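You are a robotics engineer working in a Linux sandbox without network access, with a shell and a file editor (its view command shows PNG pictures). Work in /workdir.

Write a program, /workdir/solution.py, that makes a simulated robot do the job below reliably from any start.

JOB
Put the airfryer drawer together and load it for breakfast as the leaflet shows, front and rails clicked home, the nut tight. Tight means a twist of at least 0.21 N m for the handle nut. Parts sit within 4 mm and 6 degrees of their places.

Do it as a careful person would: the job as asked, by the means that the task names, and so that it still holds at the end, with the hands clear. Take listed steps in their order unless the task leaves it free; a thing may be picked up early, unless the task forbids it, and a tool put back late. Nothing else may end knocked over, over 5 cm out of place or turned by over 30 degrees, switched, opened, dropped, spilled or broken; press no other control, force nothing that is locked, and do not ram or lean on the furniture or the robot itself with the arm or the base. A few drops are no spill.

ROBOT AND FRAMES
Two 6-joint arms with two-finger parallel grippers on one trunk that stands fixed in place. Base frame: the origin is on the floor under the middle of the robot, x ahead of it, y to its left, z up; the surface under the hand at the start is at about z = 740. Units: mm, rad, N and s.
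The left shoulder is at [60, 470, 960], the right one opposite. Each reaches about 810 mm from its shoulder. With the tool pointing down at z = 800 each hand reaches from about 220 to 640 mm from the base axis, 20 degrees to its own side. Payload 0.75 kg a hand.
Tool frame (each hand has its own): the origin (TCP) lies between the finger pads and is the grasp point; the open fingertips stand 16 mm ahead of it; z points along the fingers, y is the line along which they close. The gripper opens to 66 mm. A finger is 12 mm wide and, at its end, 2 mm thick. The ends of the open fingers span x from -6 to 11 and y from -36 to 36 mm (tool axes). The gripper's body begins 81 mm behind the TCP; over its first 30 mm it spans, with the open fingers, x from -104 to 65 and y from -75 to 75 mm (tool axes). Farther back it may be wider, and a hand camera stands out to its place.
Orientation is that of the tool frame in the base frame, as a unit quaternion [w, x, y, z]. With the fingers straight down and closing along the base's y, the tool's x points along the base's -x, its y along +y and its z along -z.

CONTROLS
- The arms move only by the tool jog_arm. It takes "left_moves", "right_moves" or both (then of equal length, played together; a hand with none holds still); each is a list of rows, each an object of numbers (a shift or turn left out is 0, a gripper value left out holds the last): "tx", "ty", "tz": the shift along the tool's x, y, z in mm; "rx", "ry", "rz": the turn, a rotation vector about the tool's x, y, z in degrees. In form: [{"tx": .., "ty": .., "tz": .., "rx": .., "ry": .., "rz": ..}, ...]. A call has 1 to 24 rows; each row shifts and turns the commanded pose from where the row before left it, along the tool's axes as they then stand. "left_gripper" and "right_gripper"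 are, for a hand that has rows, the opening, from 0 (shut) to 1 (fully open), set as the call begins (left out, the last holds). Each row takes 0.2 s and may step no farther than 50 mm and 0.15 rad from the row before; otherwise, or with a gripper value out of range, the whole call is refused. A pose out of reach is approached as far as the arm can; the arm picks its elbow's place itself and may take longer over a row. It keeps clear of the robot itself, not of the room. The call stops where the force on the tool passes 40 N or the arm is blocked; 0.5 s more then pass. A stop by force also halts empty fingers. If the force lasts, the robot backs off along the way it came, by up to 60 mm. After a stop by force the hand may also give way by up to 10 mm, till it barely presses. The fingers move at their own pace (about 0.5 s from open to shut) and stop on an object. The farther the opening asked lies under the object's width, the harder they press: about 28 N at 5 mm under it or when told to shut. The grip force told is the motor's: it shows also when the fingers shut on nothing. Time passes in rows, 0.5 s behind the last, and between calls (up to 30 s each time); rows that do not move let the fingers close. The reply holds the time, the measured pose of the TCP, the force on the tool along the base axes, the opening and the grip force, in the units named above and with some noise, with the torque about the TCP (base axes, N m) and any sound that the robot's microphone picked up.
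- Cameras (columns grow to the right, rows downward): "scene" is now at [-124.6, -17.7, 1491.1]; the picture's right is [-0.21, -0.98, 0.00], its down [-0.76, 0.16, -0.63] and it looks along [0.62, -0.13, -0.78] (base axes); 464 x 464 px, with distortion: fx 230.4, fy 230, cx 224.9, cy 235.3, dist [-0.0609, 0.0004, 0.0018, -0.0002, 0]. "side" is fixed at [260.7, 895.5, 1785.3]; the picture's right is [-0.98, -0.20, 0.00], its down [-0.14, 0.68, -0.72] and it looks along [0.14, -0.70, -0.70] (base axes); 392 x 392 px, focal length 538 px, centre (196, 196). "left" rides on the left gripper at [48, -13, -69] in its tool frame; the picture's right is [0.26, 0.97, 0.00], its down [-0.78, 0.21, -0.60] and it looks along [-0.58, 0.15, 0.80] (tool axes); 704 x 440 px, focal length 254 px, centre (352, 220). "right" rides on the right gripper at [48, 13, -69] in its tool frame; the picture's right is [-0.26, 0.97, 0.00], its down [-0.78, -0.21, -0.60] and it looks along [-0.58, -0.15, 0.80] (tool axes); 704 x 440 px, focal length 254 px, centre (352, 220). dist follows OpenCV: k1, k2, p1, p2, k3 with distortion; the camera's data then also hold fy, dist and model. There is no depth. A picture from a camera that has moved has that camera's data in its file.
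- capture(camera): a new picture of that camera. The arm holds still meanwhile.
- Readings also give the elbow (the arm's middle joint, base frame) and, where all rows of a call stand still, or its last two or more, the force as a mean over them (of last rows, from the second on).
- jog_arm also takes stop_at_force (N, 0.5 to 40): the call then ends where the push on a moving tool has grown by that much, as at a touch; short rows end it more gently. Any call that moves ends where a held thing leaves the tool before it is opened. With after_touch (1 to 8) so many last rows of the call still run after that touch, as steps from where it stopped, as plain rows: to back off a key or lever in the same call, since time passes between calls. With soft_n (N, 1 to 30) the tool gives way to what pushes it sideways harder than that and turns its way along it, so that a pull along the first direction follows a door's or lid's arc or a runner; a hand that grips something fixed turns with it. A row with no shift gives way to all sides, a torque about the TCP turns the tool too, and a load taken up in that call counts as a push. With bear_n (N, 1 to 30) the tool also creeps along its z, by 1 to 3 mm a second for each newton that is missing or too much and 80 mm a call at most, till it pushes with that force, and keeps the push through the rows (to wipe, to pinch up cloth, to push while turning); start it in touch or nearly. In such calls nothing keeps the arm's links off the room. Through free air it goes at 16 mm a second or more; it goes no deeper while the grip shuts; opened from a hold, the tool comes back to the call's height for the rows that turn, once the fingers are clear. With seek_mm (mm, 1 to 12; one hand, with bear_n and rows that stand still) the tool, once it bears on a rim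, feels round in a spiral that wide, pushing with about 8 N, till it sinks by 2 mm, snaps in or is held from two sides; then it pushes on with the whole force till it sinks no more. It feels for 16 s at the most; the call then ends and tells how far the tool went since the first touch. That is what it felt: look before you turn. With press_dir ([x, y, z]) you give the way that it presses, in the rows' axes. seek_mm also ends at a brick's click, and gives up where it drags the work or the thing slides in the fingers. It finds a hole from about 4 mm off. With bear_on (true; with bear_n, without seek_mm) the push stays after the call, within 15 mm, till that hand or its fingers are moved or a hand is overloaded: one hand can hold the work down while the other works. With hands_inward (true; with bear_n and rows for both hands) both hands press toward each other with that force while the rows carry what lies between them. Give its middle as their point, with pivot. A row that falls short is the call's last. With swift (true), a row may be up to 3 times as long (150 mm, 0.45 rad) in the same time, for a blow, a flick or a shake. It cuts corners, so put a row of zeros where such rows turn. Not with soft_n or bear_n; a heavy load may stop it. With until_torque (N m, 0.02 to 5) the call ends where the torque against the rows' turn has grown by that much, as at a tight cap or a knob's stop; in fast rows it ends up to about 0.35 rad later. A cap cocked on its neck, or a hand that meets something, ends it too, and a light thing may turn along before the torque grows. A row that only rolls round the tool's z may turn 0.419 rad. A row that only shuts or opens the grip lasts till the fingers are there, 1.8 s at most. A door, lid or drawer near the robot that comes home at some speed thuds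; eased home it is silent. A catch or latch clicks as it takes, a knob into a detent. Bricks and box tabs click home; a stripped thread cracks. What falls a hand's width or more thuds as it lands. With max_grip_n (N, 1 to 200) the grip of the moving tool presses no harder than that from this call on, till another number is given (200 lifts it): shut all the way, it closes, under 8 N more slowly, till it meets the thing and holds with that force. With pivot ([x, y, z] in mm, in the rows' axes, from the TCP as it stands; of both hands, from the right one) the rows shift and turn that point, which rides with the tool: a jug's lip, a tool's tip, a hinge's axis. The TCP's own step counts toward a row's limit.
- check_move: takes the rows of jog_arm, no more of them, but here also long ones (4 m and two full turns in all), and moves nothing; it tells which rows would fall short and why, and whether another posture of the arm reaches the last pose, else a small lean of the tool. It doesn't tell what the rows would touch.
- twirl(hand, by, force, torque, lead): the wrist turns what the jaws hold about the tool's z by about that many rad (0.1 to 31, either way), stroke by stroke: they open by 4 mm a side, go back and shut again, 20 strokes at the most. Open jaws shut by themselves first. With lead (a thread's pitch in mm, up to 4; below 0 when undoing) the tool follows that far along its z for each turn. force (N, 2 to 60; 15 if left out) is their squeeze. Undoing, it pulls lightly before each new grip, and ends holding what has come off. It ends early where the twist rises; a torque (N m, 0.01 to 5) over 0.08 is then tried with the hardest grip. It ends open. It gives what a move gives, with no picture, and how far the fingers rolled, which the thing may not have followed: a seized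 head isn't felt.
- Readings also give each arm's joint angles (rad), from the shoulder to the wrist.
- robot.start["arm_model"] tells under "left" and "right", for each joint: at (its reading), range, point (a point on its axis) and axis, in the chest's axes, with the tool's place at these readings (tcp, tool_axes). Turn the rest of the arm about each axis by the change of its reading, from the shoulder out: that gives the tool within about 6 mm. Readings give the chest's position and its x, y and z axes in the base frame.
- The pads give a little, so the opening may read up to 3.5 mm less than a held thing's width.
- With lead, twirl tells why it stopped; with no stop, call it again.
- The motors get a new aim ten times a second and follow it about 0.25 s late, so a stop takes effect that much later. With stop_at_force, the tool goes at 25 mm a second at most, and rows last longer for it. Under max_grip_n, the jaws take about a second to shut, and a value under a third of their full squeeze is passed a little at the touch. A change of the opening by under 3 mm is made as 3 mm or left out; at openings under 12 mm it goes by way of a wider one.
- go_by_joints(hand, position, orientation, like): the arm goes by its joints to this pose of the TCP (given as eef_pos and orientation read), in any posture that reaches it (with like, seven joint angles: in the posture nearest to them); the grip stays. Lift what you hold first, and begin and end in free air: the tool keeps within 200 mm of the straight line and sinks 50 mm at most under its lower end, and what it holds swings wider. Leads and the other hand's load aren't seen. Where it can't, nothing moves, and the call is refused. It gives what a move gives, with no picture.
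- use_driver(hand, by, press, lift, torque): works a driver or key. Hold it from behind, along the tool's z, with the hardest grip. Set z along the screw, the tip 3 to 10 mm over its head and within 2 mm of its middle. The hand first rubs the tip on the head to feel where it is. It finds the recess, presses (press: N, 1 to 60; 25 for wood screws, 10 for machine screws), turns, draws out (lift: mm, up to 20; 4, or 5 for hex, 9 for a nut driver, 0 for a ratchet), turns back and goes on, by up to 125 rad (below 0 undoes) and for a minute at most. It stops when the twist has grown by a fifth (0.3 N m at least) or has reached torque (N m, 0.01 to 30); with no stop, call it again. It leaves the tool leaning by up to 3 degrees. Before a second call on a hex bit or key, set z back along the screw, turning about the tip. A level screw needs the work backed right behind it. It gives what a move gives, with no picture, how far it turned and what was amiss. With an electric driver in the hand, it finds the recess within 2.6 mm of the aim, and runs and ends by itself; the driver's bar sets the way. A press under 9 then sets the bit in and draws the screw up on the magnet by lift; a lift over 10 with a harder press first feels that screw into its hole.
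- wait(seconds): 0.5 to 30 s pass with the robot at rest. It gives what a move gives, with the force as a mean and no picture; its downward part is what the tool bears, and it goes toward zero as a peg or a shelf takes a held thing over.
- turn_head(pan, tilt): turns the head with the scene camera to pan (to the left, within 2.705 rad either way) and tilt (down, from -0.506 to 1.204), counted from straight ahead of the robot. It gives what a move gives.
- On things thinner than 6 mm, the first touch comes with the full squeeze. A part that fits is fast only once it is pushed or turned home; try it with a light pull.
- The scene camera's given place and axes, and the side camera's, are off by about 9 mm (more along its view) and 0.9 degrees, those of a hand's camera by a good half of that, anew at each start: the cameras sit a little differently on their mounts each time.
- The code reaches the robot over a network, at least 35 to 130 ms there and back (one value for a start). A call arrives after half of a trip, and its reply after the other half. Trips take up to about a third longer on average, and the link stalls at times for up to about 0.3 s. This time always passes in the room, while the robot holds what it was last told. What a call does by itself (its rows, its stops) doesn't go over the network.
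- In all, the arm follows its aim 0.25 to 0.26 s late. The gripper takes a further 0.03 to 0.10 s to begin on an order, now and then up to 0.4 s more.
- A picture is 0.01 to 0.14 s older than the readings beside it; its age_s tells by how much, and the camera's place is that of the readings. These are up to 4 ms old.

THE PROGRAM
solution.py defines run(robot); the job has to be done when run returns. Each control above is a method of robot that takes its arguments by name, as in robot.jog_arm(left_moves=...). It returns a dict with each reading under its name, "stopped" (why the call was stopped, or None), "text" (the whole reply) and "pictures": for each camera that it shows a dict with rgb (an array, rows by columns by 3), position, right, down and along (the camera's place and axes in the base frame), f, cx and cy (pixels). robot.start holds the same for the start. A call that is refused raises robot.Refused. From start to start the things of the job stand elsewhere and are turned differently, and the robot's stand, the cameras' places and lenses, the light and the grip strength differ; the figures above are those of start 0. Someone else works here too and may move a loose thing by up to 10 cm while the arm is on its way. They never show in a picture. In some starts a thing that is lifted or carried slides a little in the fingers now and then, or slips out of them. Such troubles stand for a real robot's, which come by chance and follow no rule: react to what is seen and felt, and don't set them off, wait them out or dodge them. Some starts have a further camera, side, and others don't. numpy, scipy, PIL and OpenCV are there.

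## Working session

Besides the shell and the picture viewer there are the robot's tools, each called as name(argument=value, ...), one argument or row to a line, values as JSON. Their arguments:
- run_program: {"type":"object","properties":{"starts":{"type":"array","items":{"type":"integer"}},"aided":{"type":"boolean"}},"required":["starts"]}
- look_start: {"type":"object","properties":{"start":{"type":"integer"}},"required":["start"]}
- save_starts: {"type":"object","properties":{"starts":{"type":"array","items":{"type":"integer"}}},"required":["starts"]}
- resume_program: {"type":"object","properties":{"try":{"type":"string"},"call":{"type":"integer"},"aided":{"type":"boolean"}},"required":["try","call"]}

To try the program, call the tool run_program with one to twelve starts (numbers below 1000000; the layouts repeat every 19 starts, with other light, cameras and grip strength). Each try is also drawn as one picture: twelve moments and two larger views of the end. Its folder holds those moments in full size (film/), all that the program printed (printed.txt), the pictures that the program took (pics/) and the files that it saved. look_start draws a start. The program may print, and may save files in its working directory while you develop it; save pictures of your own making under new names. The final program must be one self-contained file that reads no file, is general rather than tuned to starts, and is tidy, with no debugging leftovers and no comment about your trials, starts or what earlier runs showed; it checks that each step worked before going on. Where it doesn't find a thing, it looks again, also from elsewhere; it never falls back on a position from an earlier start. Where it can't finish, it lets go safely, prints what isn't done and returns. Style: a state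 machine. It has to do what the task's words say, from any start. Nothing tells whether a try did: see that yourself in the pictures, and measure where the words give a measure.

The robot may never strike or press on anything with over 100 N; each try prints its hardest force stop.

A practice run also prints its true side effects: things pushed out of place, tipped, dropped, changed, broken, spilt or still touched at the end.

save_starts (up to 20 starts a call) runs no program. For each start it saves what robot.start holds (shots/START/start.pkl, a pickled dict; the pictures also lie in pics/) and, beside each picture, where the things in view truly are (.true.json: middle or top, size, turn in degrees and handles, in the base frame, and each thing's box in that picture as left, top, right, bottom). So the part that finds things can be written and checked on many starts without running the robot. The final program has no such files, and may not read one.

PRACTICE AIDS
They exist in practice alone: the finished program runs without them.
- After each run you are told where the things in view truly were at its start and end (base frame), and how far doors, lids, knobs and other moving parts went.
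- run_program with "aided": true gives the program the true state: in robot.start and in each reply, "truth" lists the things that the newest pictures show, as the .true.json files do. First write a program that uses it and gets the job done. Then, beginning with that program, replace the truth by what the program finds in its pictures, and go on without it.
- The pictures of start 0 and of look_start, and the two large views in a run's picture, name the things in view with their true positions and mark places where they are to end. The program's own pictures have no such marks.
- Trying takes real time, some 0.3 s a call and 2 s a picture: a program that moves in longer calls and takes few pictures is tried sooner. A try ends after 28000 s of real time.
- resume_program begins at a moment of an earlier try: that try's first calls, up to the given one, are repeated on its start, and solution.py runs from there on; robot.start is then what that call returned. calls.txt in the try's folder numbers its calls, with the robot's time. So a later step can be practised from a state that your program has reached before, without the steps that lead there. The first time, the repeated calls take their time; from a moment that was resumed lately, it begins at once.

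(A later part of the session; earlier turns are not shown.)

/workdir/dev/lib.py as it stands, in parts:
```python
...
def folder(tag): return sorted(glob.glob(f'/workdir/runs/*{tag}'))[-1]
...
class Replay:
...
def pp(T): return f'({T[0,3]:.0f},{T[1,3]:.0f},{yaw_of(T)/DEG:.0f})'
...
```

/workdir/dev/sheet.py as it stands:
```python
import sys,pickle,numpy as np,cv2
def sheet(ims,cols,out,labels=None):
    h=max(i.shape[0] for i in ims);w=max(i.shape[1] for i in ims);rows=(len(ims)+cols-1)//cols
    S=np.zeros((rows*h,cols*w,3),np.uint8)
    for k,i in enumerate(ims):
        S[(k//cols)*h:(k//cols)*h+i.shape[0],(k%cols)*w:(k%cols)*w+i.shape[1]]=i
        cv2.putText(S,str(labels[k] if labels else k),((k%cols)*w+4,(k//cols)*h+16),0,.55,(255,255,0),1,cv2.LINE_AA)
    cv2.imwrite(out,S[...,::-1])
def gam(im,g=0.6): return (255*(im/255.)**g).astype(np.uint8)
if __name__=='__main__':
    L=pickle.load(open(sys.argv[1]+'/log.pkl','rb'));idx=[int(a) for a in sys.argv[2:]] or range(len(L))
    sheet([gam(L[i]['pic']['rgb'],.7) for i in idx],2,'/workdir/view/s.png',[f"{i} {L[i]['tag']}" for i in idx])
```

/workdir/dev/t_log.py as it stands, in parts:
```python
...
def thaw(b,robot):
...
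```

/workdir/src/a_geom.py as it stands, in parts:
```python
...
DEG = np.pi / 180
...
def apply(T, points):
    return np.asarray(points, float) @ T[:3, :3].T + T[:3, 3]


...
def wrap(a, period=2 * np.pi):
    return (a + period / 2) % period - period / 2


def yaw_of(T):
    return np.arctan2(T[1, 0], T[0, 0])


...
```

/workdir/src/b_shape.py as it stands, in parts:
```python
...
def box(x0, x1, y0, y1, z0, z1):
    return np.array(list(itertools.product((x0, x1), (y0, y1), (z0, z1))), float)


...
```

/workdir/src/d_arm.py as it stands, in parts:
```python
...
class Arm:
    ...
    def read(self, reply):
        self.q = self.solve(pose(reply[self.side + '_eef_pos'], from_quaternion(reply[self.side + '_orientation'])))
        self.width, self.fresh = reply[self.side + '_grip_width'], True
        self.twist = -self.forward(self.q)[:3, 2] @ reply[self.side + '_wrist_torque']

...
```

View /workdir/view/s.png

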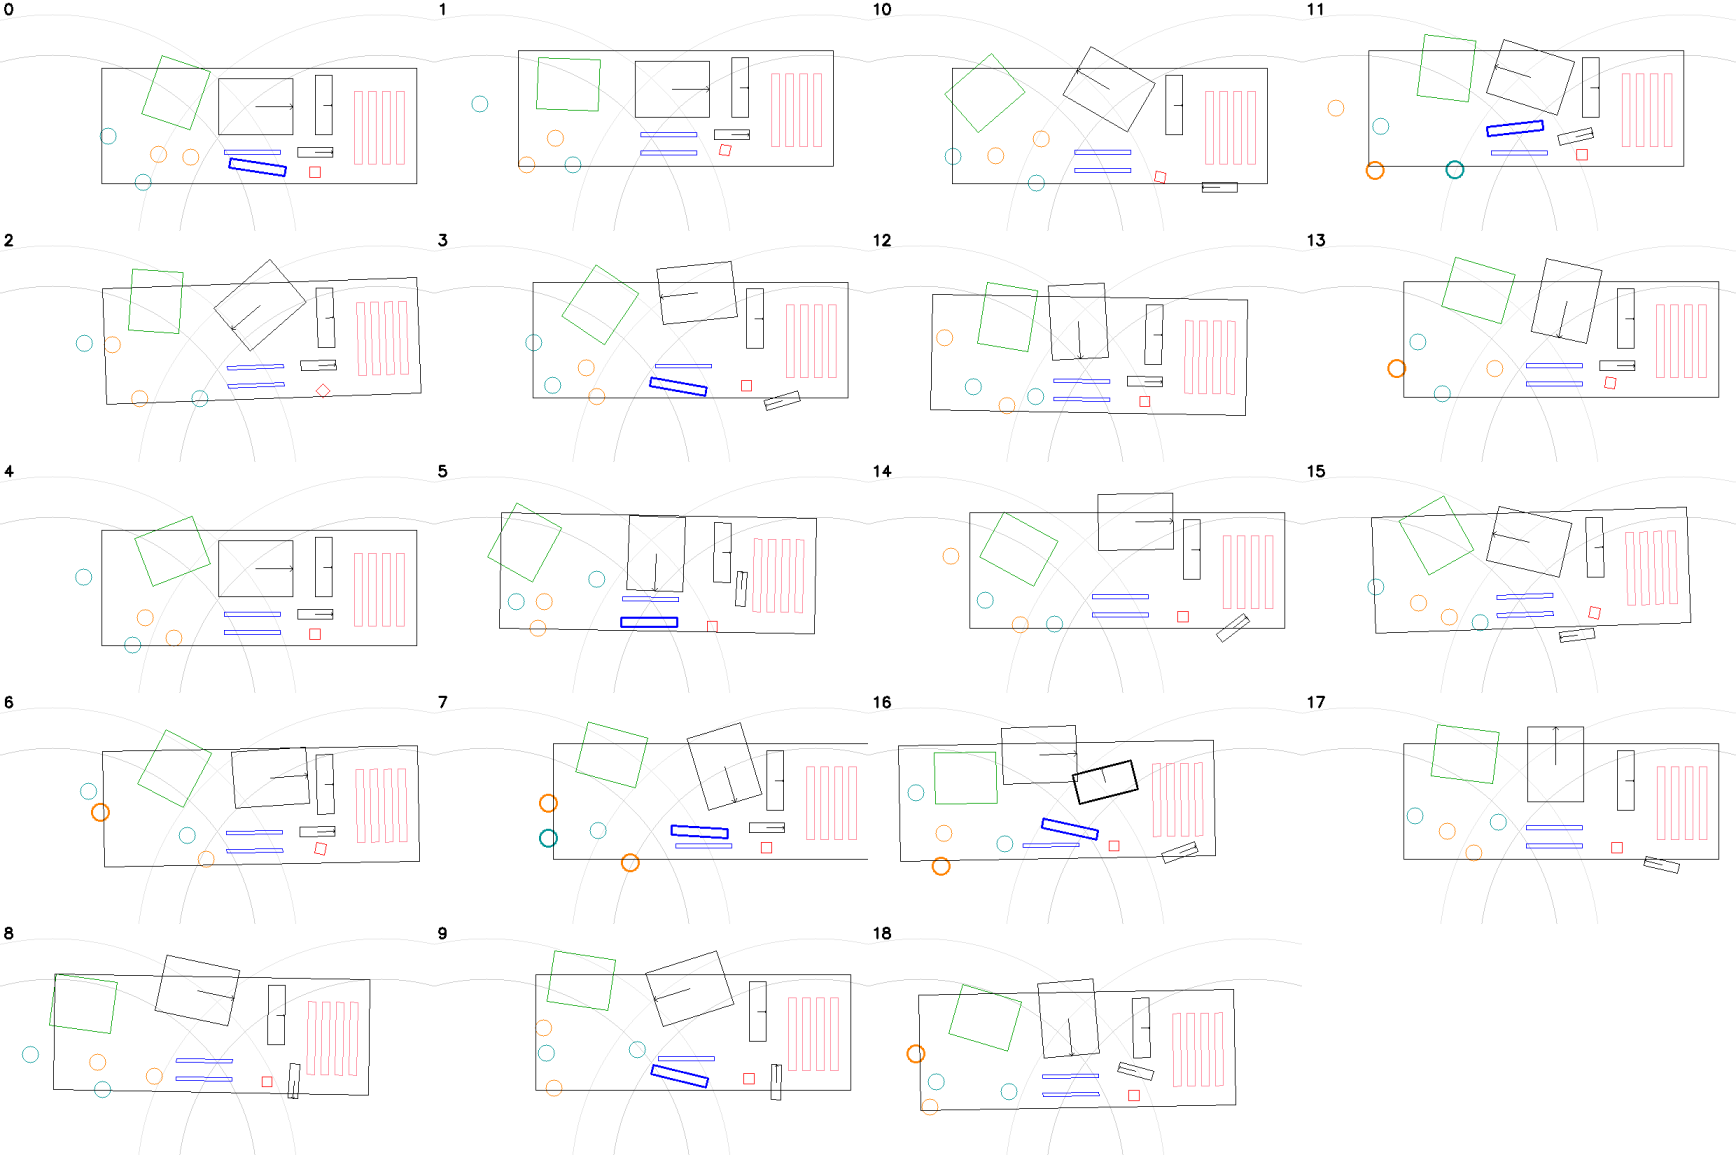

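```bash
cd /workdir; cat src/e_world.py src/h_find.py
```

```text
# ---------------------------------------------------------------- what is known: one Kalman filter over arms, cameras and parts

CENTRE = np.array([450., 0., 800.])


def spread(shift, turn):
    """Standard deviations of a nudge: mm and degrees, each as one number or three."""
    return np.r_[np.broadcast_to(shift, 3), np.broadcast_to(turn, 3) * DEG]


def hinged(sigma, lever):
    """The errors of a pose whose origin lies at lever from the point about which it may have turned."""
    return np.block([[np.eye(3), -skew(lever)], [np.zeros((3, 3)), np.eye(3)]]) * sigma


def twist(origin, R=np.eye(3)):
    """Turns a nudge about origin, along the axes R, into the same motion about CENTRE along the base's axes."""
    return np.block([[R, skew(origin - CENTRE) @ R], [np.zeros((3, 3)), R]])


class Filter:
    """The errors of all frames as one vector, and its covariance."""

    def __init__(self):
        self.x, self.P = np.zeros(0), np.zeros((0, 0))

    def claim(self, sigma):
        n = len(self.x)
        self.x, self.P = np.pad(self.x, (0, len(sigma))), np.pad(self.P, (0, len(sigma)))
        block = slice(n, len(self.x))
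        self.reset(block, sigma)
        return block

    def reset(self, block, sigma):
        self.x[block] = self.P[block] = self.P[:, block] = 0
        self.loosen(block, sigma)

    def loosen(self, block, sigma):
        """sigma holds standard deviations, or is a matrix with one independent error in each column."""
        self.P[block, block] += sigma @ sigma.T if np.ndim(sigma) == 2 else np.diag(np.square(sigma))

    def fade(self, block, keep, sigma):
        self.x[block] *= keep
        self.P[block] *= keep
        self.P[:, block] *= keep
        self.loosen(block, sigma * np.sqrt(1 - keep ** 2))


class Frame:
    """A pose that is fixed, within some error, in its parent's frame or else in the room."""

    def __init__(self, known, T, sigma, parent=None):
        self.known, self.block = known, known.claim(sigma)
        self.nominal, self.parent = T, parent

    def put(self, T, sigma, parent=None):
        self.nominal, self.parent = T, parent
        self.known.reset(self.block, sigma)

    def loosen(self, sigma):
        self.known.loosen(self.block, sigma)

    @property
    def local(self):
        return nudge(self.nominal, self.known.x[self.block])

    @property
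    def T(self):
        return self.parent.T @ self.local if self.parent else self.local

    def rides_on(self, other):
        return self.parent is other or (isinstance(self.parent, Frame) and self.parent.rides_on(other))

    @property
    def carried(self):
        return isinstance(self.parent, Hand) or (self.parent is not None and self.parent.carried)

    def motion(self):
        """How the frame moves about CENTRE with each entry of the filter's vector."""
        G = self.parent.motion() if self.parent else np.zeros((6, len(self.known.x)))
        G[:, self.block] += twist(self.T[:3, 3], self.parent.T[:3, :3] if self.parent else np.eye(3))
        return G


class Camera(Frame):
    white = np.full(3, 150.)


class Hand:
    """Where an arm's tool truly is: its joints have offsets and give under their load, and a rest changes as it moves."""

    DRIFT = spread(2.2, .45)

    def __init__(self, known, arm):
        self.known, self.arm, self.last, self.parent = known, arm, arm.q, None
        self.held, self.grasp, self.sightings, self.shunned = None, None, 0, []
        self.offset = known.claim(np.array([1.2, 1.5, 1.5, 2.2, 2.2, 2.8]) * DEG)
        self.give = known.claim(np.array([.02, .5, .4, .3, .4, .2]) * DEG)
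        self.drift = known.claim(self.DRIFT)
        right, down = [-.256 * arm.sign, .9667, 0], [-.7757, -.2054 * arm.sign, -.5967]
        self.mount = pose((47.8, 12.6 * arm.sign, -69.3), square_up(np.c_[right, down, np.cross(right, down)]))
        self.camera = Camera(known, self.mount, spread(5., .4), self)

    def see(self, C):
        """Takes the arm's present place from its camera's, whose offset from the tool's reading it learns meanwhile."""
        if self.arm.fresh:
            self.sightings += 1
            self.mount = blend(self.mount, inv(self.arm.forward(self.arm.q)) @ C, 1 / min(self.sightings, 30))
        self.arm.q, self.arm.fresh = self.arm.solve(C @ inv(self.mount)), False

    def load(self, q):
        """Each joint's load by the arm's weight, about 1 at the most."""
        T, axes, points = self.arm.chain(q)
        weight = apply(T, (-5, 0, -100))
        return np.sum(np.cross(weight - points, -UP) * axes, 1) / [500, 500, 400, 100, 100, 10]

    def error(self, q):
        return self.known.x[self.offset] + self.known.x[self.give] * self.load(q)

    def pose_at(self, q):
        return nudge(self.arm.forward(q + self.error(q)), self.known.x[self.drift])

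    def joints_for(self, T, near=None):
        """The readings at which the tool is truly at T."""
        q = self.arm.solve(nudge(T, -self.known.x[self.drift]), near)
        return q - self.error(q)

    @property
    def T(self):
        return self.pose_at(self.arm.q)

    def motion(self):
        T, axes, points = self.arm.chain(self.arm.q)
        G = np.zeros((6, len(self.known.x)))
        G[:, self.offset] = np.c_[np.cross(axes, CENTRE - points), axes].T
        G[:, self.give] = G[:, self.offset] * self.load(self.arm.q)
        G[:, self.drift] = twist(T[:3, 3])
        return G

    def loosen(self, sigma):
        self.known.loosen(self.drift, sigma)

    def catch_up(self, unsure=0.):
        """Forgets some of the changing error, by how far the joints have gone and by what else has happened."""
        gone = np.linalg.norm((self.arm.q - self.last) * [1, 1, 1, 1, 1, .5])
        self.known.fade(self.drift, np.exp(-gone ** 2 / 2 - gone / 12 - unsure - .003), self.DRIFT)
        self.last = self.arm.q

    def misgivings(self, T):
        """How much each of many poses is like those at which the hand has met trouble."""
        return sum(np.exp(-np.sum(np.square((T - bad)[..., :3, :] / [.7, .7, .7, 70]), (-1, -2))) for bad in self.shunned)

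    def bodies(self, T=None, width=None):
        """The shapes of the hand and their poses."""
        T, width = self.T if T is None else T, self.arm.width if width is None else width
        return hand_bodies(T, width) + [(FOREARM_SHAPE, self.arm.forearm(T))]


class Thing(Frame):
    """A part, or the board."""

    def __init__(self, known, kind, colour):
        super().__init__(known, np.eye(4), np.zeros(6))
        self.kind, self.colour, self.shape, self.found = KINDS[kind], colour, KINDS[kind].shape, False
        self.name, self.best, self.votes = f'{colour} {kind}' if kind == 'mould' else kind, None, 0.
        self.seat, self.came_from = None, None
        self.seated = self.fast = self.doubted = False
        self.detours = self.misses = self.searches = self.shifts = 0

    @property
    def middle(self):
        return apply(self.T, self.kind.middle)

    def put(self, T, sigma, parent=None):
        super().put(T, sigma, parent)
        self.found = True

    def turn_like(self, T):
        """Of the poses in which it looks the same, takes the one nearest to T."""
        step, axis, period = inv(self.T) @ T, self.kind.axis, self.kind.period
        if axis is None:
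            turn = rz(period * round(yaw_of(step) / period))
        else:
            turn = rot(axis * (rotvec(step[:3, :3]) @ axis))
        self.nominal = self.nominal @ pose(R=turn)


class Seat:
    """Where a part belongs on its base, how far above that place it first meets the base, and under which height it
    has found its way in.

    Some parts are pushed home with a force, and for some the hand may feel about for the way in. Before it is
    lined up, a part waits a little aside of its entry, and over it."""

    def __init__(self, base, place, entry, caught, push=0., feel=0., aside=0., over=22., play=1.2):
        self.base, self.local = base, pose(place)
        self.entry, self.caught, self.push, self.feel = entry, caught, push, feel
        self.waiting, self.play, self.costs = pose((aside, 0, entry + over)), play, None

    @property
    def T(self):
        return self.base.T @ self.local

    @property
    def goal(self):
        """The place once the base is exactly in its own."""
        return self.base.seat.goal @ self.local if self.base.seat else self.T

    def height(self, part):
        return (inv(self.T) @ part.T)[2, 3]

    def on(self, pan_pose):
        return (self.base.seat.on(pan_pose) if self.base.seat else pan_pose) @ self.local
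# ---------------------------------------------------------------- following and finding things in pictures

FAIR, SURE = .58, .73
HALF_TURN = pose(R=rz(np.pi))


def nudged(poses, d):
    """Many poses, each with its own nudge."""
    out = np.array(np.broadcast_to(poses, (len(d), 4, 4)))
    out[:, :3, :3] = Rotation.from_rotvec(d[:, 3:]).as_matrix() @ out[:, :3, :3]
    out[:, :3, 3] += d[:, :3]
    return out


def distinct(points, scores, apart, most):
    """The indices of the best few that lie apart from each other; points has a row of numbers for each."""
    order, chosen = np.argsort(-scores), []
    while len(order) and len(chosen) < most:
        chosen.append(order[0])
        order = order[np.linalg.norm(points[order] - points[order[0]], axis=1) > apart]
    return np.array(chosen, int)


def best_fit(known, picture, edges, starts, doubt):
    """Fits from each of several starts, and keeps the fit with the most support."""
    before, results = (known.x, known.P), []
    for start in starts:
        known.x, known.P = before[0].copy(), before[1].copy()
        support = fit(known, picture, edges, start, doubt)
        results.append((sum(support[f] * edges[f].weight.sum() for f in edges), known.x, known.P, support))
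    _, known.x, known.P, support = max(results, key=lambda result: result[0])
    return support


def acquire(world, picture, edges):
    """Fits edges that may be far off, all by the same motion: many such motions are tried first."""
    known, C = world.known, picture.camera.T
    G = next(iter(edges)).motion() - picture.camera.motion()
    S = G @ known.P @ G.T + np.diag(spread(.01, .001) ** 2)
    root = np.linalg.cholesky(S)
    room = Edges.joined([e.moved(pose(-CENTRE) @ frame.T) for frame, e in edges.items()]).thinned(90)
    draws = world.rng.normal(size=(4000, 6)) * 1.2
    for blur, step in ((9, .45), (6, .3), (4, .2), (3, .12), (2, 0)):
        scores = picture.match(room, inv(C) @ nudged(pose(CENTRE), draws @ root.T), blur) - .004 * np.sum(draws ** 2, 1)
        best = draws[distinct(draws, scores, .8, 25 if step else 3)]
        draws = np.vstack([best, np.repeat(best, 60, 0) + world.rng.normal(size=(60 * len(best), 6)) * step])
    return best_fit(known, picture, edges, [known.x + known.P @ G.T @ np.linalg.solve(S, root @ d) for d in best], 2.5)


def regain(world, picture, root, sigma, enough=1.):
    """Seeks a part or a hand that may have shifted by sigma, with all that rides on it, unless it has enough support.
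    Keeps the new fit if that is the better one, and tells the support."""
    def in_view():
        edges = {thing: world.in_view(picture, thing) for thing in world.things if thing is root or thing.rides_on(root)}
        return {thing: e for thing, e in edges.items() if e.weight.sum() > 6}

    def mean(support):
        return sum(support[thing] * e.weight.sum() for thing, e in edges.items()) / max(1, sum(e.weight.sum() for e in edges.values()))

    known, edges = world.known, in_view()
    before, old = (known.x.copy(), known.P.copy()), mean({thing: support_of(picture, thing, e) for thing, e in edges.items()})
    if not edges or old > enough:
        return old
    root.loosen(sigma)
    acquire(world, picture, edges)
    edges = in_view()
    new = mean(fit(known, picture, edges, doubt=1.5)) if edges else 0.
    if new < old + .06:
        known.x, known.P = before
    return max(old, new)


def support_of(picture, frame, edges):
    return float(np.average(Trace(picture, frame, edges, 3).pull(np.zeros(len(edges)), .8)[1], weights=edges.weight))


def track(world, picture):
    """Fits all that a picture should show, and tells the support for each such thing. If they don't fit well,
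    it tries what comes of doubting the camera's place."""
    known, results = world.known, []
    before = known.x.copy(), known.P.copy()
    for doubted in (False, True):
        if doubted:
            known.x, known.P = before
            picture.camera.parent.loosen(spread(7., 1.5))
        seen = register(world, picture)
        loose = [sighting for thing, sighting in seen.items() if not thing.carried]
        evidence, amount = sum(each.evidence for each in loose), sum(each.amount for each in loose)
        results.append((evidence - doubted * (4 + .03 * amount), known.x, known.P, seen))
        if evidence >= .27 * amount or picture.camera.parent is None:
            break
    _, known.x, known.P, seen = max(results, key=lambda result: result[0])
    return seen


def register(world, picture):
    def in_view():
        edges = {thing: world.in_view(picture, thing) for thing in world.things}
        return {thing: e for thing, e in edges.items() if e.weight.sum() > 6}

    known, edges = world.known, in_view()
    loose = {thing: e for thing, e in edges.items() if not thing.carried}
    if not loose or min(Trace(picture, thing, e).doubt(known.P) for thing, e in loose.items()) < 3.5:
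        return settle_on(known, picture, edges, None)
    before = known.x.copy(), known.P.copy()
    acquire(world, picture, loose)
    start, edges = known.x, in_view()
    known.x, known.P = before
    return settle_on(known, picture, edges, 2., start)


def settle_on(known, picture, edges, doubt, start=None):
    """Fits edges, leaving out the things that get no support."""
    before, seen = (known.x.copy(), known.P.copy()), {}
    while edges:
        support = fit(known, picture, edges, start, doubt)
        seen.update({thing: Sighting(share, edges[thing].weight.sum()) for thing, share in support.items()})
        if min(support.values()) > .4:
            break
        known.x, known.P = before[0].copy(), before[1].copy()
        edges = {thing: e for thing, e in edges.items() if support[thing] > .4}
    return seen


class Sighting:
    """What share of a thing's edges a picture bore out, and how much edge there was to see."""

    def __init__(self, share, amount):
        self.share, self.amount, self.evidence = share, amount, (share - .45) * amount


def on_top(world, kind, rest, x, y, yaw):
    """The poses of a part that lies at these places: on the board, on the table, or across the board's edge."""
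    n, B = len(x), world.board.T
    poses = nudged(rest, np.c_[np.zeros((n, 5)), yaw])
    poses[:, :3, 3] = Rotation.from_rotvec(np.outer(yaw, UP)).apply(rest[:3, 3]) + np.c_[x, y, np.full(n, BOARD_TOP)]
    local = apply(inv(B), np.c_[x, y, np.full(n, BOARD_TOP)])[:, :2]
    axis = np.argmax(np.abs(local) - BOARD_HALF, 1)
    beyond = np.max(np.abs(local) - BOARD_HALF, 1)
    out = B[:3, axis].T * np.sign(local[np.arange(n), axis])[:, None]
    corners = apply(rest, kind.shape.all)
    foot = Rotation.from_rotvec(np.outer(-yaw, UP)).apply(out) @ corners[corners[:, 2] < 3].T
    step = BOARD_TOP - TABLE_TOP
    across = (beyond > 0) & (beyond + foot.min(1) < 0)
    tilt = np.where(across, np.arcsin(step / np.maximum(beyond + foot.max(1), 2 * step)), 0)
    hinge = np.c_[x, y, np.full(n, BOARD_TOP)] - out * beyond[:, None]
    turn = Rotation.from_rotvec(np.cross(UP, out) * tilt[:, None])
    poses[:, :3, :3], poses[:, :3, 3] = turn.as_matrix() @ poses[:, :3, :3], hinge + turn.apply(poses[:, :3, 3] - hinge)
    poses[:, 2, 3] -= step * ((beyond > 0) & ~across)
    if kind is KINDS['spit']:
        poses[:, 2, 3] += RACK_RISE * (np.abs(local - RACK_MIDDLE) < RACK_HALF).all(1)
    return poses


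def at_rest(world, part):
    """The pose in which a part comes to stand that is let go upright."""
    x, y, _ = part.middle[:, None]
    return on_top(world, part.kind, part.kind.rests[0][0], x, y, np.array([yaw_of(part.T)]))[0]


def resting_doubt(world, thing, T):
    """How unsure a part's pose is that was just seen or put there; near the board's edge it may be tilted."""
    corners = apply(inv(world.board.T) @ T, thing.shape.all)
    beyond = np.max(np.abs(corners[:, :2]) - BOARD_HALF, 1)
    if beyond.min() < 8 and beyond.max() > -3:
        return spread((4, 4, 2), (*[min(8, 300 / thing.shape.radius)] * 2, 4))
    return spread((4, 4, .3), (.5, .5, 4))


def rate(picture, kind, poses, blur):
    """How well a part matches a picture in each of many poses."""
    seen_as = inv(picture.camera.T) @ poses
    eyes = -np.einsum('nji,nj->ni', seen_as[:, :3, :3], seen_as[:, :3, 3]) - kind.middle
    keys = np.round(np.c_[unit(eyes) * 3.5, 2 * np.log(np.linalg.norm(eyes, axis=1))]).astype(int)
    keys, group = np.unique(keys, axis=0, return_inverse=True)
    scores = np.zeros(len(poses))
    for k, key in enumerate(map(tuple, keys)):
        if key not in kind.shape.views:
            eye = kind.middle + unit(np.add(key[:3], .01)) * np.exp(key[3] / 2)
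            kind.shape.views[key] = edges_of(kind.shape, eye, 100.).thinned(56)
        members = np.flatnonzero(group.ravel() == k)
        scores[members] = picture.match(kind.shape.views[key], seen_as[members], blur)
    return scores


def coloured(picture, thing, poses):
    """Whether most spots of a part are in plain view, and have its colour, in each of many poses."""
    seen_as = inv(picture.camera.T) @ poses
    X = thing.kind.spots @ seen_as[:, :3, :3].transpose(0, 2, 1) + seen_as[:, None, :3, 3]
    uv = picture.project(X)
    free = picture.free(uv) & (X[..., 2] > 30)
    right = picture.shows(thing.colour, uv) & free
    return (free.mean(1) > .55) & (right.sum(1) >= .7 * free.sum(1))


def candidates(world, picture, thing, centre, radius):
    """The few poses within radius of centre in which a part matches a picture best."""
    kind, found = thing.kind, []
    scale = np.linalg.norm(picture.camera.T[:3, 3] - centre) / picture.focal[0]
    step = np.clip(kind.shape.radius / 8, 5, 12) * np.clip(scale, .7, 1.3)
    grid = np.mgrid[-radius:radius + 1:step, -radius:radius + 1:step].reshape(2, -1).T
    grid = grid[np.linalg.norm(grid, axis=1) <= radius] + centre[:2]
    for rest, period in kind.rests:
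        turn = 1.2 * step / kind.shape.radius
        inside = np.c_[grid, np.full(len(grid), BOARD_TOP + apply(rest, kind.spots.mean(0))[2])]
        X = apply(inv(picture.camera.T), inside)
        near = grid[picture.free(picture.project(X)) & (X[:, 2] > 30) & picture.shows(thing.colour, picture.project(X), 3)]
        yaws = np.arange(0, max(period, 1e-3), turn)
        draws = np.c_[np.repeat(near, len(yaws), 0), np.tile(yaws, len(near))]
        for shrink, most in ((.5, 30), (.3, 12), (.15, 6), (0, 3)):
            if not len(draws):
                break
            poses = on_top(world, kind, rest, *draws.T)
            right = coloured(picture, thing, poses)
            draws, poses = draws[right], poses[right]
            if not len(draws):
                break
            scores = rate(picture, kind, poses, max(1.3, 1.3 * shrink * step / scale))
            cycle = draws[:, 2] * 2 * np.pi / max(period, 1e-3) * (period > 0)
            best = distinct(np.c_[draws[:, :2], 30 * np.cos(cycle), 30 * np.sin(cycle)], scores, 1.5 * step, most)
            if not shrink:
                found += [(scores[k], poses[k]) for k in best]
            noise = world.rng.normal(size=(40 * len(best), 3)) * shrink * [step, step, turn * (period > 0)]
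            draws = np.vstack([draws[best], np.repeat(draws[best], 40, 0) + noise])
    found.sort(key=lambda each: -each[0])
    return [T for score, T in found[:4] if score > max(.36, found[0][0] - .2)]


def try_poses(world, picture, thing, poses, least=FAIR, doubt=resting_doubt, parent=None, plain=.55):
    """Fits a part from each of some poses, and keeps the best fit, if that is a good one."""
    known, others = world.known, [other for other in world.things if other not in (thing, world.board) and not other.rides_on(thing)]
    before, results = (known.x.copy(), known.P.copy(), thing.nominal, thing.parent, thing.found), []
    for T in poses:
        thing.put(T if parent is None else inv(parent.T) @ T, doubt(world, thing, T), parent)
        edges = world.in_view(picture, thing)
        whole = edges_of(thing.shape, apply(inv(T), picture.camera.T[:3, 3]), picture.focal[0]).weight.sum()
        if edges.weight.sum() > max(5, plain * whole):
            sighting = Sighting(fit(known, picture, {thing: edges}, doubt=2.5)[thing], edges.weight.sum())
            rivals = [other for other in others if parent is None and gap(thing.shape, thing.T, other.shape, other.T, 0) < -3]
            if sighting.share > least and all(other.best.share < min(SURE, sighting.share) for other in rivals):
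                results.append((sighting, rivals, (known.x.copy(), known.P.copy(), thing.nominal, parent, True)))
        known.x, known.P = before[0].copy(), before[1].copy()
    sighting, rivals, state = max(results, key=lambda result: result[0].evidence, default=(None, [], before))
    known.x, known.P, thing.nominal, thing.parent, thing.found = state
    thing.best = sighting or thing.best
    for other in rivals:
        other.found = False
    return sighting


def find(world, picture, thing, centre, radius, least=FAIR):
    """Searches a picture for a part that lies within radius of centre, and has at least so much support."""
    picture.blind = blind_spots(world, picture, thing)
    poses = candidates(world, picture, thing, centre, radius)
    picture.blind = None
    if thing.votes:
        poses = [T if abs(wrap(yaw_of(T) - yaw_of(thing.T))) < np.pi / 2 else T @ HALF_TURN for T in poses]
    if thing.found and np.linalg.norm(thing.middle[:2] - centre[:2]) < radius:
        poses = [thing.T] + [T for T in poses if not thing.kind.alike(T, thing.T)]
    return try_poses(world, picture, thing, poses, least)


def blind_spots(world, picture, but):
    """The pixels that are taken by the hands and by known parts."""
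    C, mask = picture.camera.T, np.zeros(picture.size[::-1], np.uint8)
    bodies = [(thing.shape, thing.T) for thing in world.parts
              if thing.found and thing is not but and (thing.parent or thing.best.share >= SURE or thing.kind is getattr(but, 'kind', None))]
    for hand in world.hands.values():
        bodies += hand.bodies()[:2 if picture.camera is hand.camera else 4]
    for shape, T in bodies:
        for corners in shape.corners:
            X = apply(inv(C) @ T, corners)
            if X[:, 2].max() > 20:
                X[:, 2] = np.maximum(X[:, 2], 3)
                cv2.fillConvexPoly(mask, cv2.convexHull(np.clip(picture.project(X), -9e3, 9e3).astype(np.int32)), 1)
    return mask > 0


def take_white(world, picture):
    """Tells a picture the colour of the board in it."""
    grid = np.mgrid[-440:441:20, -155:156:20, 0:1].reshape(3, -1).T
    X = apply(inv(picture.camera.T) @ world.board.T, grid)
    picture.blind = blind_spots(world, picture, None)
    uv = picture.project(X)
    colours = picture.colour_at(uv[picture.free(uv) & (X[:, 2] > 30)])
    picture.blind = None
    if len(colours) > 15:
        picture.camera.white = np.median(colours[colours.min(1) >= np.median(colours.min(1))], 0)


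def weigh_ends(world, picture, part):
    """Lets a picture vote on which end of a part has the badge, and turns the part round if the votes are for that."""
    badge, C = part.kind.badge, picture.camera.T
    if badge is None or not part.found or (part is world.pan and world.front.parent is part):
        return
    picture.blind = blind_spots(world, picture, part)
    for vote, T in ((1, part.T), (-1, part.T @ HALF_TURN)):
        X = apply(inv(C) @ T, badge)
        uv = picture.project(X)
        plain = picture.free(uv) & (X[:, 2] > 30)
        if part is world.pan:
            plain &= ~part.shape.hides(apply(HALF_TURN @ inv(T), C[:3, 3]), apply(HALF_TURN, badge), 4.)
        dark = picture.shows('charcoal' if part is world.pan else 'black', uv[plain], int(part is not world.pan))
        part.votes = min(4., part.votes + vote * (2 * dark.sum() - len(dark)) / len(badge))
    picture.blind = None
    if part.votes < 0:
        part.nominal, part.votes = part.nominal @ HALF_TURN, -part.votes


def find_board(world, picture):
    """The board lies across the robot's view, with its rack on the right."""
    known, board = world.known, world.board
    x, y, yaw = (a.ravel() for a in np.mgrid[340:640:10, -340:300:14, -112:-67:2.5])
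    poses = nudged(pose((0, 0, BOARD_TOP)), np.c_[x, y, np.zeros((len(x), 3)), yaw * DEG])
    edges = edges_of(board.shape, np.array([0, -600., 700.]), 100.).thinned(80)
    scores = picture.match(edges, inv(picture.camera.T) @ poses, 3.)
    before, results = (known.x.copy(), known.P.copy()), []
    for k in distinct(np.c_[x, y, 7 * yaw], scores, 30, 6):
        board.put(poses[k], spread((30, 30, .1), (.03, .03, 3)))
        share = fit(known, picture, {board: world.in_view(picture, board)}, doubt=4.)[board]
        results.append((share, known.x, known.P, poses[k]))
        known.x, known.P = before[0].copy(), before[1].copy()
    share, known.x, known.P, board.nominal = max(results, key=lambda result: result[0])
    return share


def take_stock(world, picture, parts):
    """Checks loose parts against a picture, and searches it for those that are missing or in doubt."""
    seen = track(world, picture)
    take_white(world, picture)
    middle = world.board.T[:3, 3] if picture.camera.parent is None else np.r_[picture.camera.T[:2, 3], BOARD_TOP]
    for part in parts:
        if part in seen and seen[part].amount > .8 * part.best.amount:
            if not find(world, picture, part, part.middle, 25) and seen[part].share < .5:
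                part.found = False
        if not part.found or part.best.share < SURE:
            find(world, picture, part, middle, 560, part.best.share + .06 if part.found else FAIR)
    for part in world.parts if picture.camera.parent else [world.pan]:
        weigh_ends(world, picture, part)
```

```bash
cd /workdir/dev; export OMP_NUM_THREADS=1 OPENBLAS_NUM_THREADS=1 PYTHONPATH=.:$PYTHONPATH; cat > drags.py <<'E'
from lib import *
import re
class Dummy: Refused=ValueError
for run in sys.argv[1:]:
  for d in sorted(glob.glob(f'/workdir/runs/{run}*/trace.txt')):
    tag=d.split('/')[-2];S=[(int(m[1]),m[2]) for m in re.finditer(r'\[(\d+)\] == (\w+)',open(d).read())]
    R=None
    for k,(n,name) in enumerate(S):
        if name!='drag': continue
        nxt=[m for m,nm in S[k+1:] if nm in('arrange','fetch')]
        if not nxt or S[k+1][1]!='search': continue
        R=R or Replay(tag)
        g=lambda n:thaw(open(folder(tag)+f'/state_{n}.pk','rb').read(),R).world
        a,b,c=g(n),g(S[k+1][0]),g(nxt[0])
        cs=box(-95,118,-80,80,0,1);dev=np.linalg.norm((apply(b.pan.T,cs)-apply(c.pan.T,cs))[:,:2],axis=1).max()
        print(tag[-3:],n,pp(a.pan.T),pp(b.pan.T),pp(c.pan.T),f'go {np.linalg.norm((b.pan.T-a.pan.T)[:2,3]):.0f} turn {wrap(yaw_of(b.pan.T)-yaw_of(a.pan.T))/DEG:.0f} lag {wrap(yaw_of(c.pan.T)-yaw_of(b.pan.T))/DEG:.0f} dev {dev:.0f}')
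E
python3 drags.py 047 041; cat ../src/i_move.py
```

```text
300 102 (571,-49,77) (429,33,33) (419,41,38) go 164 turn -44 lag 6 dev 26
300 126 (419,41,38) (436,2,173) (434,-8,172) go 43 turn 135 lag -1 dev 12
301 165 (629,143,-88) (372,26,-102) (376,33,-102) go 283 turn -15 lag 0 dev 8
301 185 (376,33,-102) (359,-63,93) (384,-5,102) go 97 turn -165 lag 9 dev 81
301 237 (384,-5,102) (436,4,175) (428,5,163) go 52 turn 73 lag -12 dev 35
301 256 (428,5,163) (433,25,175) (429,11,164) go 21 turn 12 lag -11 dev 38
301 368 (429,11,164) (429,44,178) (427,27,168) go 33 turn 14 lag -10 dev 36
301 389 (427,27,168) (446,23,-178) (424,29,168) go 20 turn 15 lag -14 dev 54
301 404 (424,29,168) (444,24,-177) (423,30,170) go 21 turn 15 lag -14 dev 52
301 421 (423,30,170) (444,25,-175) (423,29,170) go 21 turn 15 lag -14 dev 51
302 99 (592,-111,1) (434,-15,-74) (434,-15,-72) go 184 turn -75 lag 2 dev 5
303 78 (552,49,-175) (412,9,170) (420,20,172) go 145 turn -15 lag 2 dev 17
304 98 (504,-103,-90) (385,-64,-150) (406,-57,-135) go 126 turn -60 lag 15 dev 56
304 119 (406,-57,-135) (408,-55,179) (380,-62,-159) go 3 turn -46 lag 22 dev 75
304 136 (380,-62,-159) (399,-59,-174) (380,-63,-160) go 19 turn -15 lag 14 dev 49
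304 151 (380,-63,-160) (399,-61,-175) (380,-64,-160) go 19 turn -15 lag 15 dev 49
304 170 (380,-64,-160) (399,-62,-175) (380,-66,-162) go 19 turn -15 lag 13 dev 46
304 188 (380,-66,-162) (400,-66,-57) (415,-105,-83) go 20 turn 105 lag -26 dev 94
304 237 (460,-114,-84) (392,-34,157) (377,-31,169) go 105 turn -119 lag 12 dev 41
304 257 (377,-31,169) (394,-31,154) (389,-20,158) go 17 turn -15 lag 4 dev 21
305 79 (541,-70,-90) (448,-7,180) (439,-5,-178) go 112 turn -90 lag 2 dev 13
306 98 (599,-139,131) (441,-2,175) (465,-11,158) go 209 turn 45 lag -18 dev 61
306 119 (465,-11,158) (447,-12,172) (459,-15,164) go 19 turn 15 lag -9 dev 30
306 160 (459,-15,164) (440,-17,178) (451,-19,172) go 19 turn 15 lag -6 dev 22
306 175 (451,-19,172) (433,-20,157) (437,-23,158) go 17 turn -15 lag 1 dev 7
306 192 (437,-23,158) (434,-3,172) (432,-16,164) go 20 turn 14 lag -8 dev 29
307 101 (645,-121,97) (437,-28,7) (446,-22,13) go 228 turn -90 lag 5 dev 23
307 121 (446,-22,13) (444,-24,-62) (445,-25,-60) go 3 turn -75 lag 2 dev 6
308 83 (506,-91,-90) (386,7,-75) (405,-4,-81) go 155 turn 15 lag -6 dev 35
308 135 (405,-4,-81) (386,-8,-66) (405,-1,-80) go 19 turn 15 lag -14 dev 47
308 151 (405,-1,-80) (405,-22,176) (432,-21,-166) go 21 turn -104 lag 18 dev 66
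308 176 (432,-21,-166) (412,-3,179) (418,-3,180) go 27 turn -15 lag 1 dev 8
309 103 (547,-21,177) (429,-2,162) (436,-6,162) go 119 turn -15 lag -0 dev 8
309 124 (436,-6,162) (441,-9,177) (443,-10,175) go 5 turn 15 lag -2 dev 6
310 101 (568,-133,-85) (427,-54,-55) (452,-84,-73) go 161 turn 30 lag -17 dev 72
310 132 (452,-84,-73) (432,-46,-73) (438,-49,-74) go 43 turn -0 lag -1 dev 9
310 170 (438,-49,-74) (419,-29,-74) (428,-38,-75) go 27 turn -0 lag -1 dev 14
310 188 (428,-38,-75) (428,-40,-61) (430,-37,-62) go 2 turn 15 lag -1 dev 6
311 99 (602,-205,-164) (451,-31,-60) (450,-34,-61) go 231 turn 104 lag -1 dev 4
311 120 (450,-34,-61) (432,-36,-61) (438,-39,-62) go 17 turn -0 lag -1 dev 8
311 640 (437,-54,-67) (442,-28,-54) (447,-30,-59) go 27 turn 13 lag -4 dev 15
311 657 (447,-30,-59) (446,-14,-45) (453,-22,-56) go 16 turn 14 lag -11 dev 33
311 672 (453,-22,-56) (428,-26,-26) (422,-35,-35) go 25 turn 29 lag -9 dev 34
311 696 (422,-35,-35) (437,-17,-51) (437,-17,-50) go 24 turn -15 lag 1 dev 3
200 78 (559,-74,60) (423,-24,164) (430,-14,158) go 145 turn 104 lag -6 dev 26
200 98 (430,-14,158) (409,-12,173) (409,-13,172) go 21 turn 15 lag -1 dev 2
203 105 (612,-151,168) (445,-38,-89) (476,-41,-108) go 201 turn 102 lag -18 dev 66
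203 122 (476,-41,-108) (445,-48,-65) (471,-39,-82) go 31 turn 43 lag -17 dev 61
203 140 (471,-39,-82) (431,-18,-67) (446,-37,-76) go 45 turn 15 lag -8 dev 42
203 164 (446,-37,-76) (440,-29,-77) (439,-30,-78) go 10 turn -2 lag -1 dev 3
203 183 (439,-30,-78) (439,-30,-78) (439,-30,-78) go 0 turn 0 lag -0 dev 0
203 189 (439,-30,-78) (422,-9,-78) (429,-16,-80) go 27 turn -0 lag -1 dev 13
203 207 (429,-16,-80) (429,-34,-65) (429,-32,-66) go 18 turn 15 lag -1 dev 4
204 81 (623,-137,-90) (423,-38,-60) (435,-38,-63) go 223 turn 30 lag -3 dev 19
204 102 (435,-38,-63) (416,-39,-78) (416,-37,-77) go 19 turn -15 lag 1 dev 5
206 300 (633,143,-87) (452,67,-163) (458,64,-159) go 197 turn -75 lag 4 dev 17
206 322 (458,64,-159) (462,26,172) (465,46,-175) go 38 turn -30 lag 13 dev 46
206 340 (465,46,-175) (467,28,170) (468,33,172) go 17 turn -15 lag 2 dev 7
206 355 (468,33,172) (452,33,172) (457,37,172) go 17 turn 0 lag 0 dev 7
207 102 (590,-115,-1) (434,-15,-76) (430,-1,-63) go 185 turn -75 lag 13 dev 43
207 122 (430,-1,-63) (432,-21,-78) (429,-2,-65) go 21 turn -15 lag 13 dev 49
207 142 (429,-2,-65) (431,-23,-80) (427,-5,-67) go 21 turn -15 lag 12 dev 45
207 158 (427,-5,-67) (429,-8,-83) (430,2,-73) go 4 turn -15 lag 10 dev 33
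208 80 (571,54,-175) (433,14,170) (440,33,172) go 144 turn -15 lag 2 dev 24
208 99 (440,33,172) (422,16,172) (431,24,174) go 25 turn 0 lag 1 dev 15
209 104 (448,-65,-87) (409,-66,-57) (445,-59,-77) go 39 turn 30 lag -20 dev 78
209 145 (445,-59,-77) (406,-39,-47) (414,-44,-49) go 44 turn 30 lag -2 dev 14
209 164 (414,-44,-49) (396,-42,-49) (406,-39,-48) go 18 turn 0 lag 1 dev 13
214 100 (555,-20,177) (436,1,162) (442,-4,162) go 120 turn -15 lag -0 dev 8
214 122 (442,-4,162) (444,-9,177) (447,-8,175) go 5 turn 15 lag -2 dev 7
215 122 (573,-136,-86) (435,-39,-56) (447,-58,-70) go 169 turn 30 lag -14 dev 50
215 140 (447,-58,-70) (428,-39,-55) (445,-58,-69) go 26 turn 15 lag -13 dev 52
215 159 (445,-58,-69) (423,-20,-69) (433,-25,-70) go 44 turn -0 lag -1 dev 14
215 176 (433,-25,-70) (432,-28,-55) (438,-33,-61) go 3 turn 15 lag -5 dev 18
216 124 (627,-193,-162) (448,-19,-73) (482,-25,-89) go 250 turn 89 lag -16 dev 68
216 144 (482,-25,-89) (442,-7,-74) (452,-12,-76) go 44 turn 15 lag -3 dev 17
217 80 (624,54,-102) (444,-2,-162) (448,-5,-160) go 188 turn -59 lag 2 dev 10
217 99 (448,-5,-160) (444,-0,171) (445,15,-180) go 6 turn -30 lag 9 dev 34
218 120 (623,-116,108) (442,2,168) (447,3,165) go 216 turn 60 lag -2 dev 11
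# ---------------------------------------------------------------- moving a hand among the things

def lifted(T, height):
    return pose(height * UP) @ T


def apart(A, B):
    """How far two poses are apart, a turn counting as its way at 100 mm."""
    d = between(A, B)
    return max(np.linalg.norm(d[:3]), 100 * np.linalg.norm(d[3:]))


class Mover:
    """Takes one hand to true poses, and looks through its camera."""

    def __init__(self, world, hand):
        self.world, self.hand, self.arm = world, hand, hand.arm

    def bodies(self, T):
        """The hand and its load with the tool at T."""
        shift = T @ inv(self.hand.T)
        return self.hand.bodies(T) + [(thing.shape, shift @ thing.T) for thing in self.world.things if thing.rides_on(self.hand)]

    def joints(self, T):
        """The joint angles for T, which is first drawn toward the shoulder if it's too far away."""
        while self.arm.stretch(T) > 596:
            T = pose(2 * unit((self.arm.shoulder - apply(T, (0, 0, -HAND))) * [1, 1, .2])) @ T
        return self.hand.joints_for(T)

    def sampled(self, a, b, step):
        n = int(max(apart(self.arm.forward(a), self.arm.forward(b)) / step, np.abs(b - a).max() * 150 / step)) + 1
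        return list(np.linspace(a, b, n + 1)[1:])

    def ascent(self, T, q, height, step):
        """The joint angles from q, at which the tool is at T, straight up to a height."""
        path = [q]
        for rise in np.linspace(0, height - T[2, 3], int((height - T[2, 3]) / step) + 2)[1:] if height > T[2, 3] else ():
            path.append(np.clip(path[-1] + wrap(self.joints(lifted(T, rise)) - path[-1]), JOINT_LOW, JOINT_HIGH))
        return path

    def route(self, goal, step):
        """A free way to the joint angles goal, as low as may be: up, across and down."""
        world, hand = self.world, self.hand
        obstacles = world.obstacles(but=[hand])
        ends = [hand.T, hand.pose_at(goal)]
        rooms = [world.room(self.bodies(T), obstacles) for T in ends]
        trunk = min(15., self.arm.trunk_gap(np.array(ends)).min() - 4)

        def free(path, growth):
            for q in path[::max(1, int(24 / step))]:
                T = hand.pose_at(q)
                need = min(20., *(room - 2 + max(growth * apart(T, end), apart(T, end) / 4 - 40) for room, end in zip(rooms, ends)))
                if self.arm.trunk_gap(T) < trunk or not world.clear(self.bodies(T), obstacles, need):
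                    return False
            return True

        low = min(T[2, 3] for T in ends)
        for height in (0, low + 35, low + 70, low + 110, low + 160, 1080):
            up, down = (self.ascent(T, q, height, step) for T, q in zip(ends, (self.arm.q, goal)))
            across = self.sampled(up[-1], down[-1], step)
            if free(across, .15) and free(up[1:] + down[1:], 0):
                return up[1:] + up[-1:] * (len(up) > 1) + across + down[::-1]
        return None

    def reach_one(self, goals):
        """Goes through free air to the first of some joint angles to which it finds a way, and tells whether there is one."""
        for goal in itertools.islice(goals, 5):
            path = self.route(goal, 22. if self.hand.held else 36.)
            if path:
                stopped = self.arm.follow(path, settle=True)
                if stopped:
                    raise Trouble(f'the {self.arm.side} hand was stopped on its way: {stopped}')
                return True
        return False

    def travel(self, T):
        if not self.reach_one([self.joints(T)]):
            raise Trouble(f'the {self.arm.side} hand has no free way')

    def line(self, goal, step):
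        """The joint angles along a straight line from the tool's pose to goal."""
        start, path = self.hand.T, [self.arm.q]
        n = int(apart(start, goal) / step) + 1
        for k in range(1, n + 1):
            path.append(self.hand.joints_for(blend(start, goal, k / n), path[-1]))
        return path[1:]

    def glide(self, goal, step=10., settle=True, **how):
        """Goes straight to goal; tells why it was stopped, if it was."""
        return self.arm.follow(self.line(goal, step), settle=settle, **how)

    def come_to(self, goal, within=.7, tries=4):
        """Goes to a goal nearby until the readings agree with it."""
        for _ in range(tries):
            if apart(self.hand.T, goal) < within or self.glide(goal, 6.):
                break
        return apart(self.hand.T, goal)

    def park(self):
        """Holds the hand up at its own side, out of the other's way."""
        T = pose((450, -430 * self.arm.sign, 1150), ry(-80 * DEG) @ DOWN)
        if apart(self.arm.forward(self.arm.q), T) > 40:
            self.travel(self.hand.pose_at(self.arm.solve(T)))
        if not self.arm.in_step:
            self.arm.fall_in_step()

    def face(self, target, distance, heights=(90, 75, 60), across=None):
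        """Turns the camera on target, with the picture's width along the direction across if one is given."""
        world, hand = self.world, self.hand

        def cost(view):
            T, q, (height, _) = view
            wide = T[:3, :3] @ hand.camera.local[:3, 0]
            askew = 0 if across is None else 2 * np.arccos(min(1, abs(wide @ across)))
            return abs(heights[0] - height) / 25 + askew + .4 * abs(q[3]) + .25 * np.abs(q - self.arm.q).sum()

        if self.arm.width < OPEN - 5:
            self.arm.grip(OPEN)
        obstacles = world.obstacles(but=[hand])
        views = sorted(world.views(hand, target, distance, heights), key=cost)[:40]
        return self.reach_one(q for T, q, _ in views if world.clear(self.bodies(T), obstacles, 20))

    def watch(self, part, base):
        """Puts the camera where it can best tell how a part stands to the one that is to take it, if it can."""
        world, hand, now = self.world, self.hand, self.arm.q
        obstacles, other, options = world.obstacles(but=[hand]), world.other(hand).bodies(), {}
        for distance in (230, 310, 400):
            views = world.views(hand, (part.middle + base.middle) / 2, distance, (28, 42, 58), range(0, 360, 45))
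            for T, q, way in sorted(views, key=lambda view: np.abs(view[1] - now).sum() + 2 * abs(view[1][3])):
                if (way in options or q[4] < .3 or abs(q[3]) > 1.9 or not world.clear(hand.bodies(T), obstacles, 25)
                        or least_gap(hand.bodies(T), other, 70, 70) < 70):
                    continue
                self.arm.q = q
                cost = np.log(vagueness(world, hand.camera.picture, part, base)) + .05 * np.abs(q - now).sum()
                options[way] = cost + .5 * hand.misgivings(T), q
                self.arm.q = now
            if len(options) > 5:
                break
        return self.reach_one(q for _, q in sorted(options.values(), key=lambda option: option[0]))


def vagueness(world, picture, part, base):
    """About how far off a picture from its camera's present place would leave the part's foot, sideways of base."""
    at = np.c_[np.eye(3), -skew(part.T[:3, 3] - CENTRE)][:2]
    total = 0
    for thing in (part, base):
        about = np.linalg.inv(twist(thing.middle))
        H = about.T @ np.diag(spread(4., 3.) ** -2.) @ about
        edges = world.in_view(picture, thing)
        if len(edges):
            J = Trace(picture, thing, edges).J
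            H += J.T @ (J * edges.weight[:, None]) / (1 + edges.weight.sum() / 60)
        total += np.trace(at @ np.linalg.solve(H, at.T))
    return np.sqrt(total)
```

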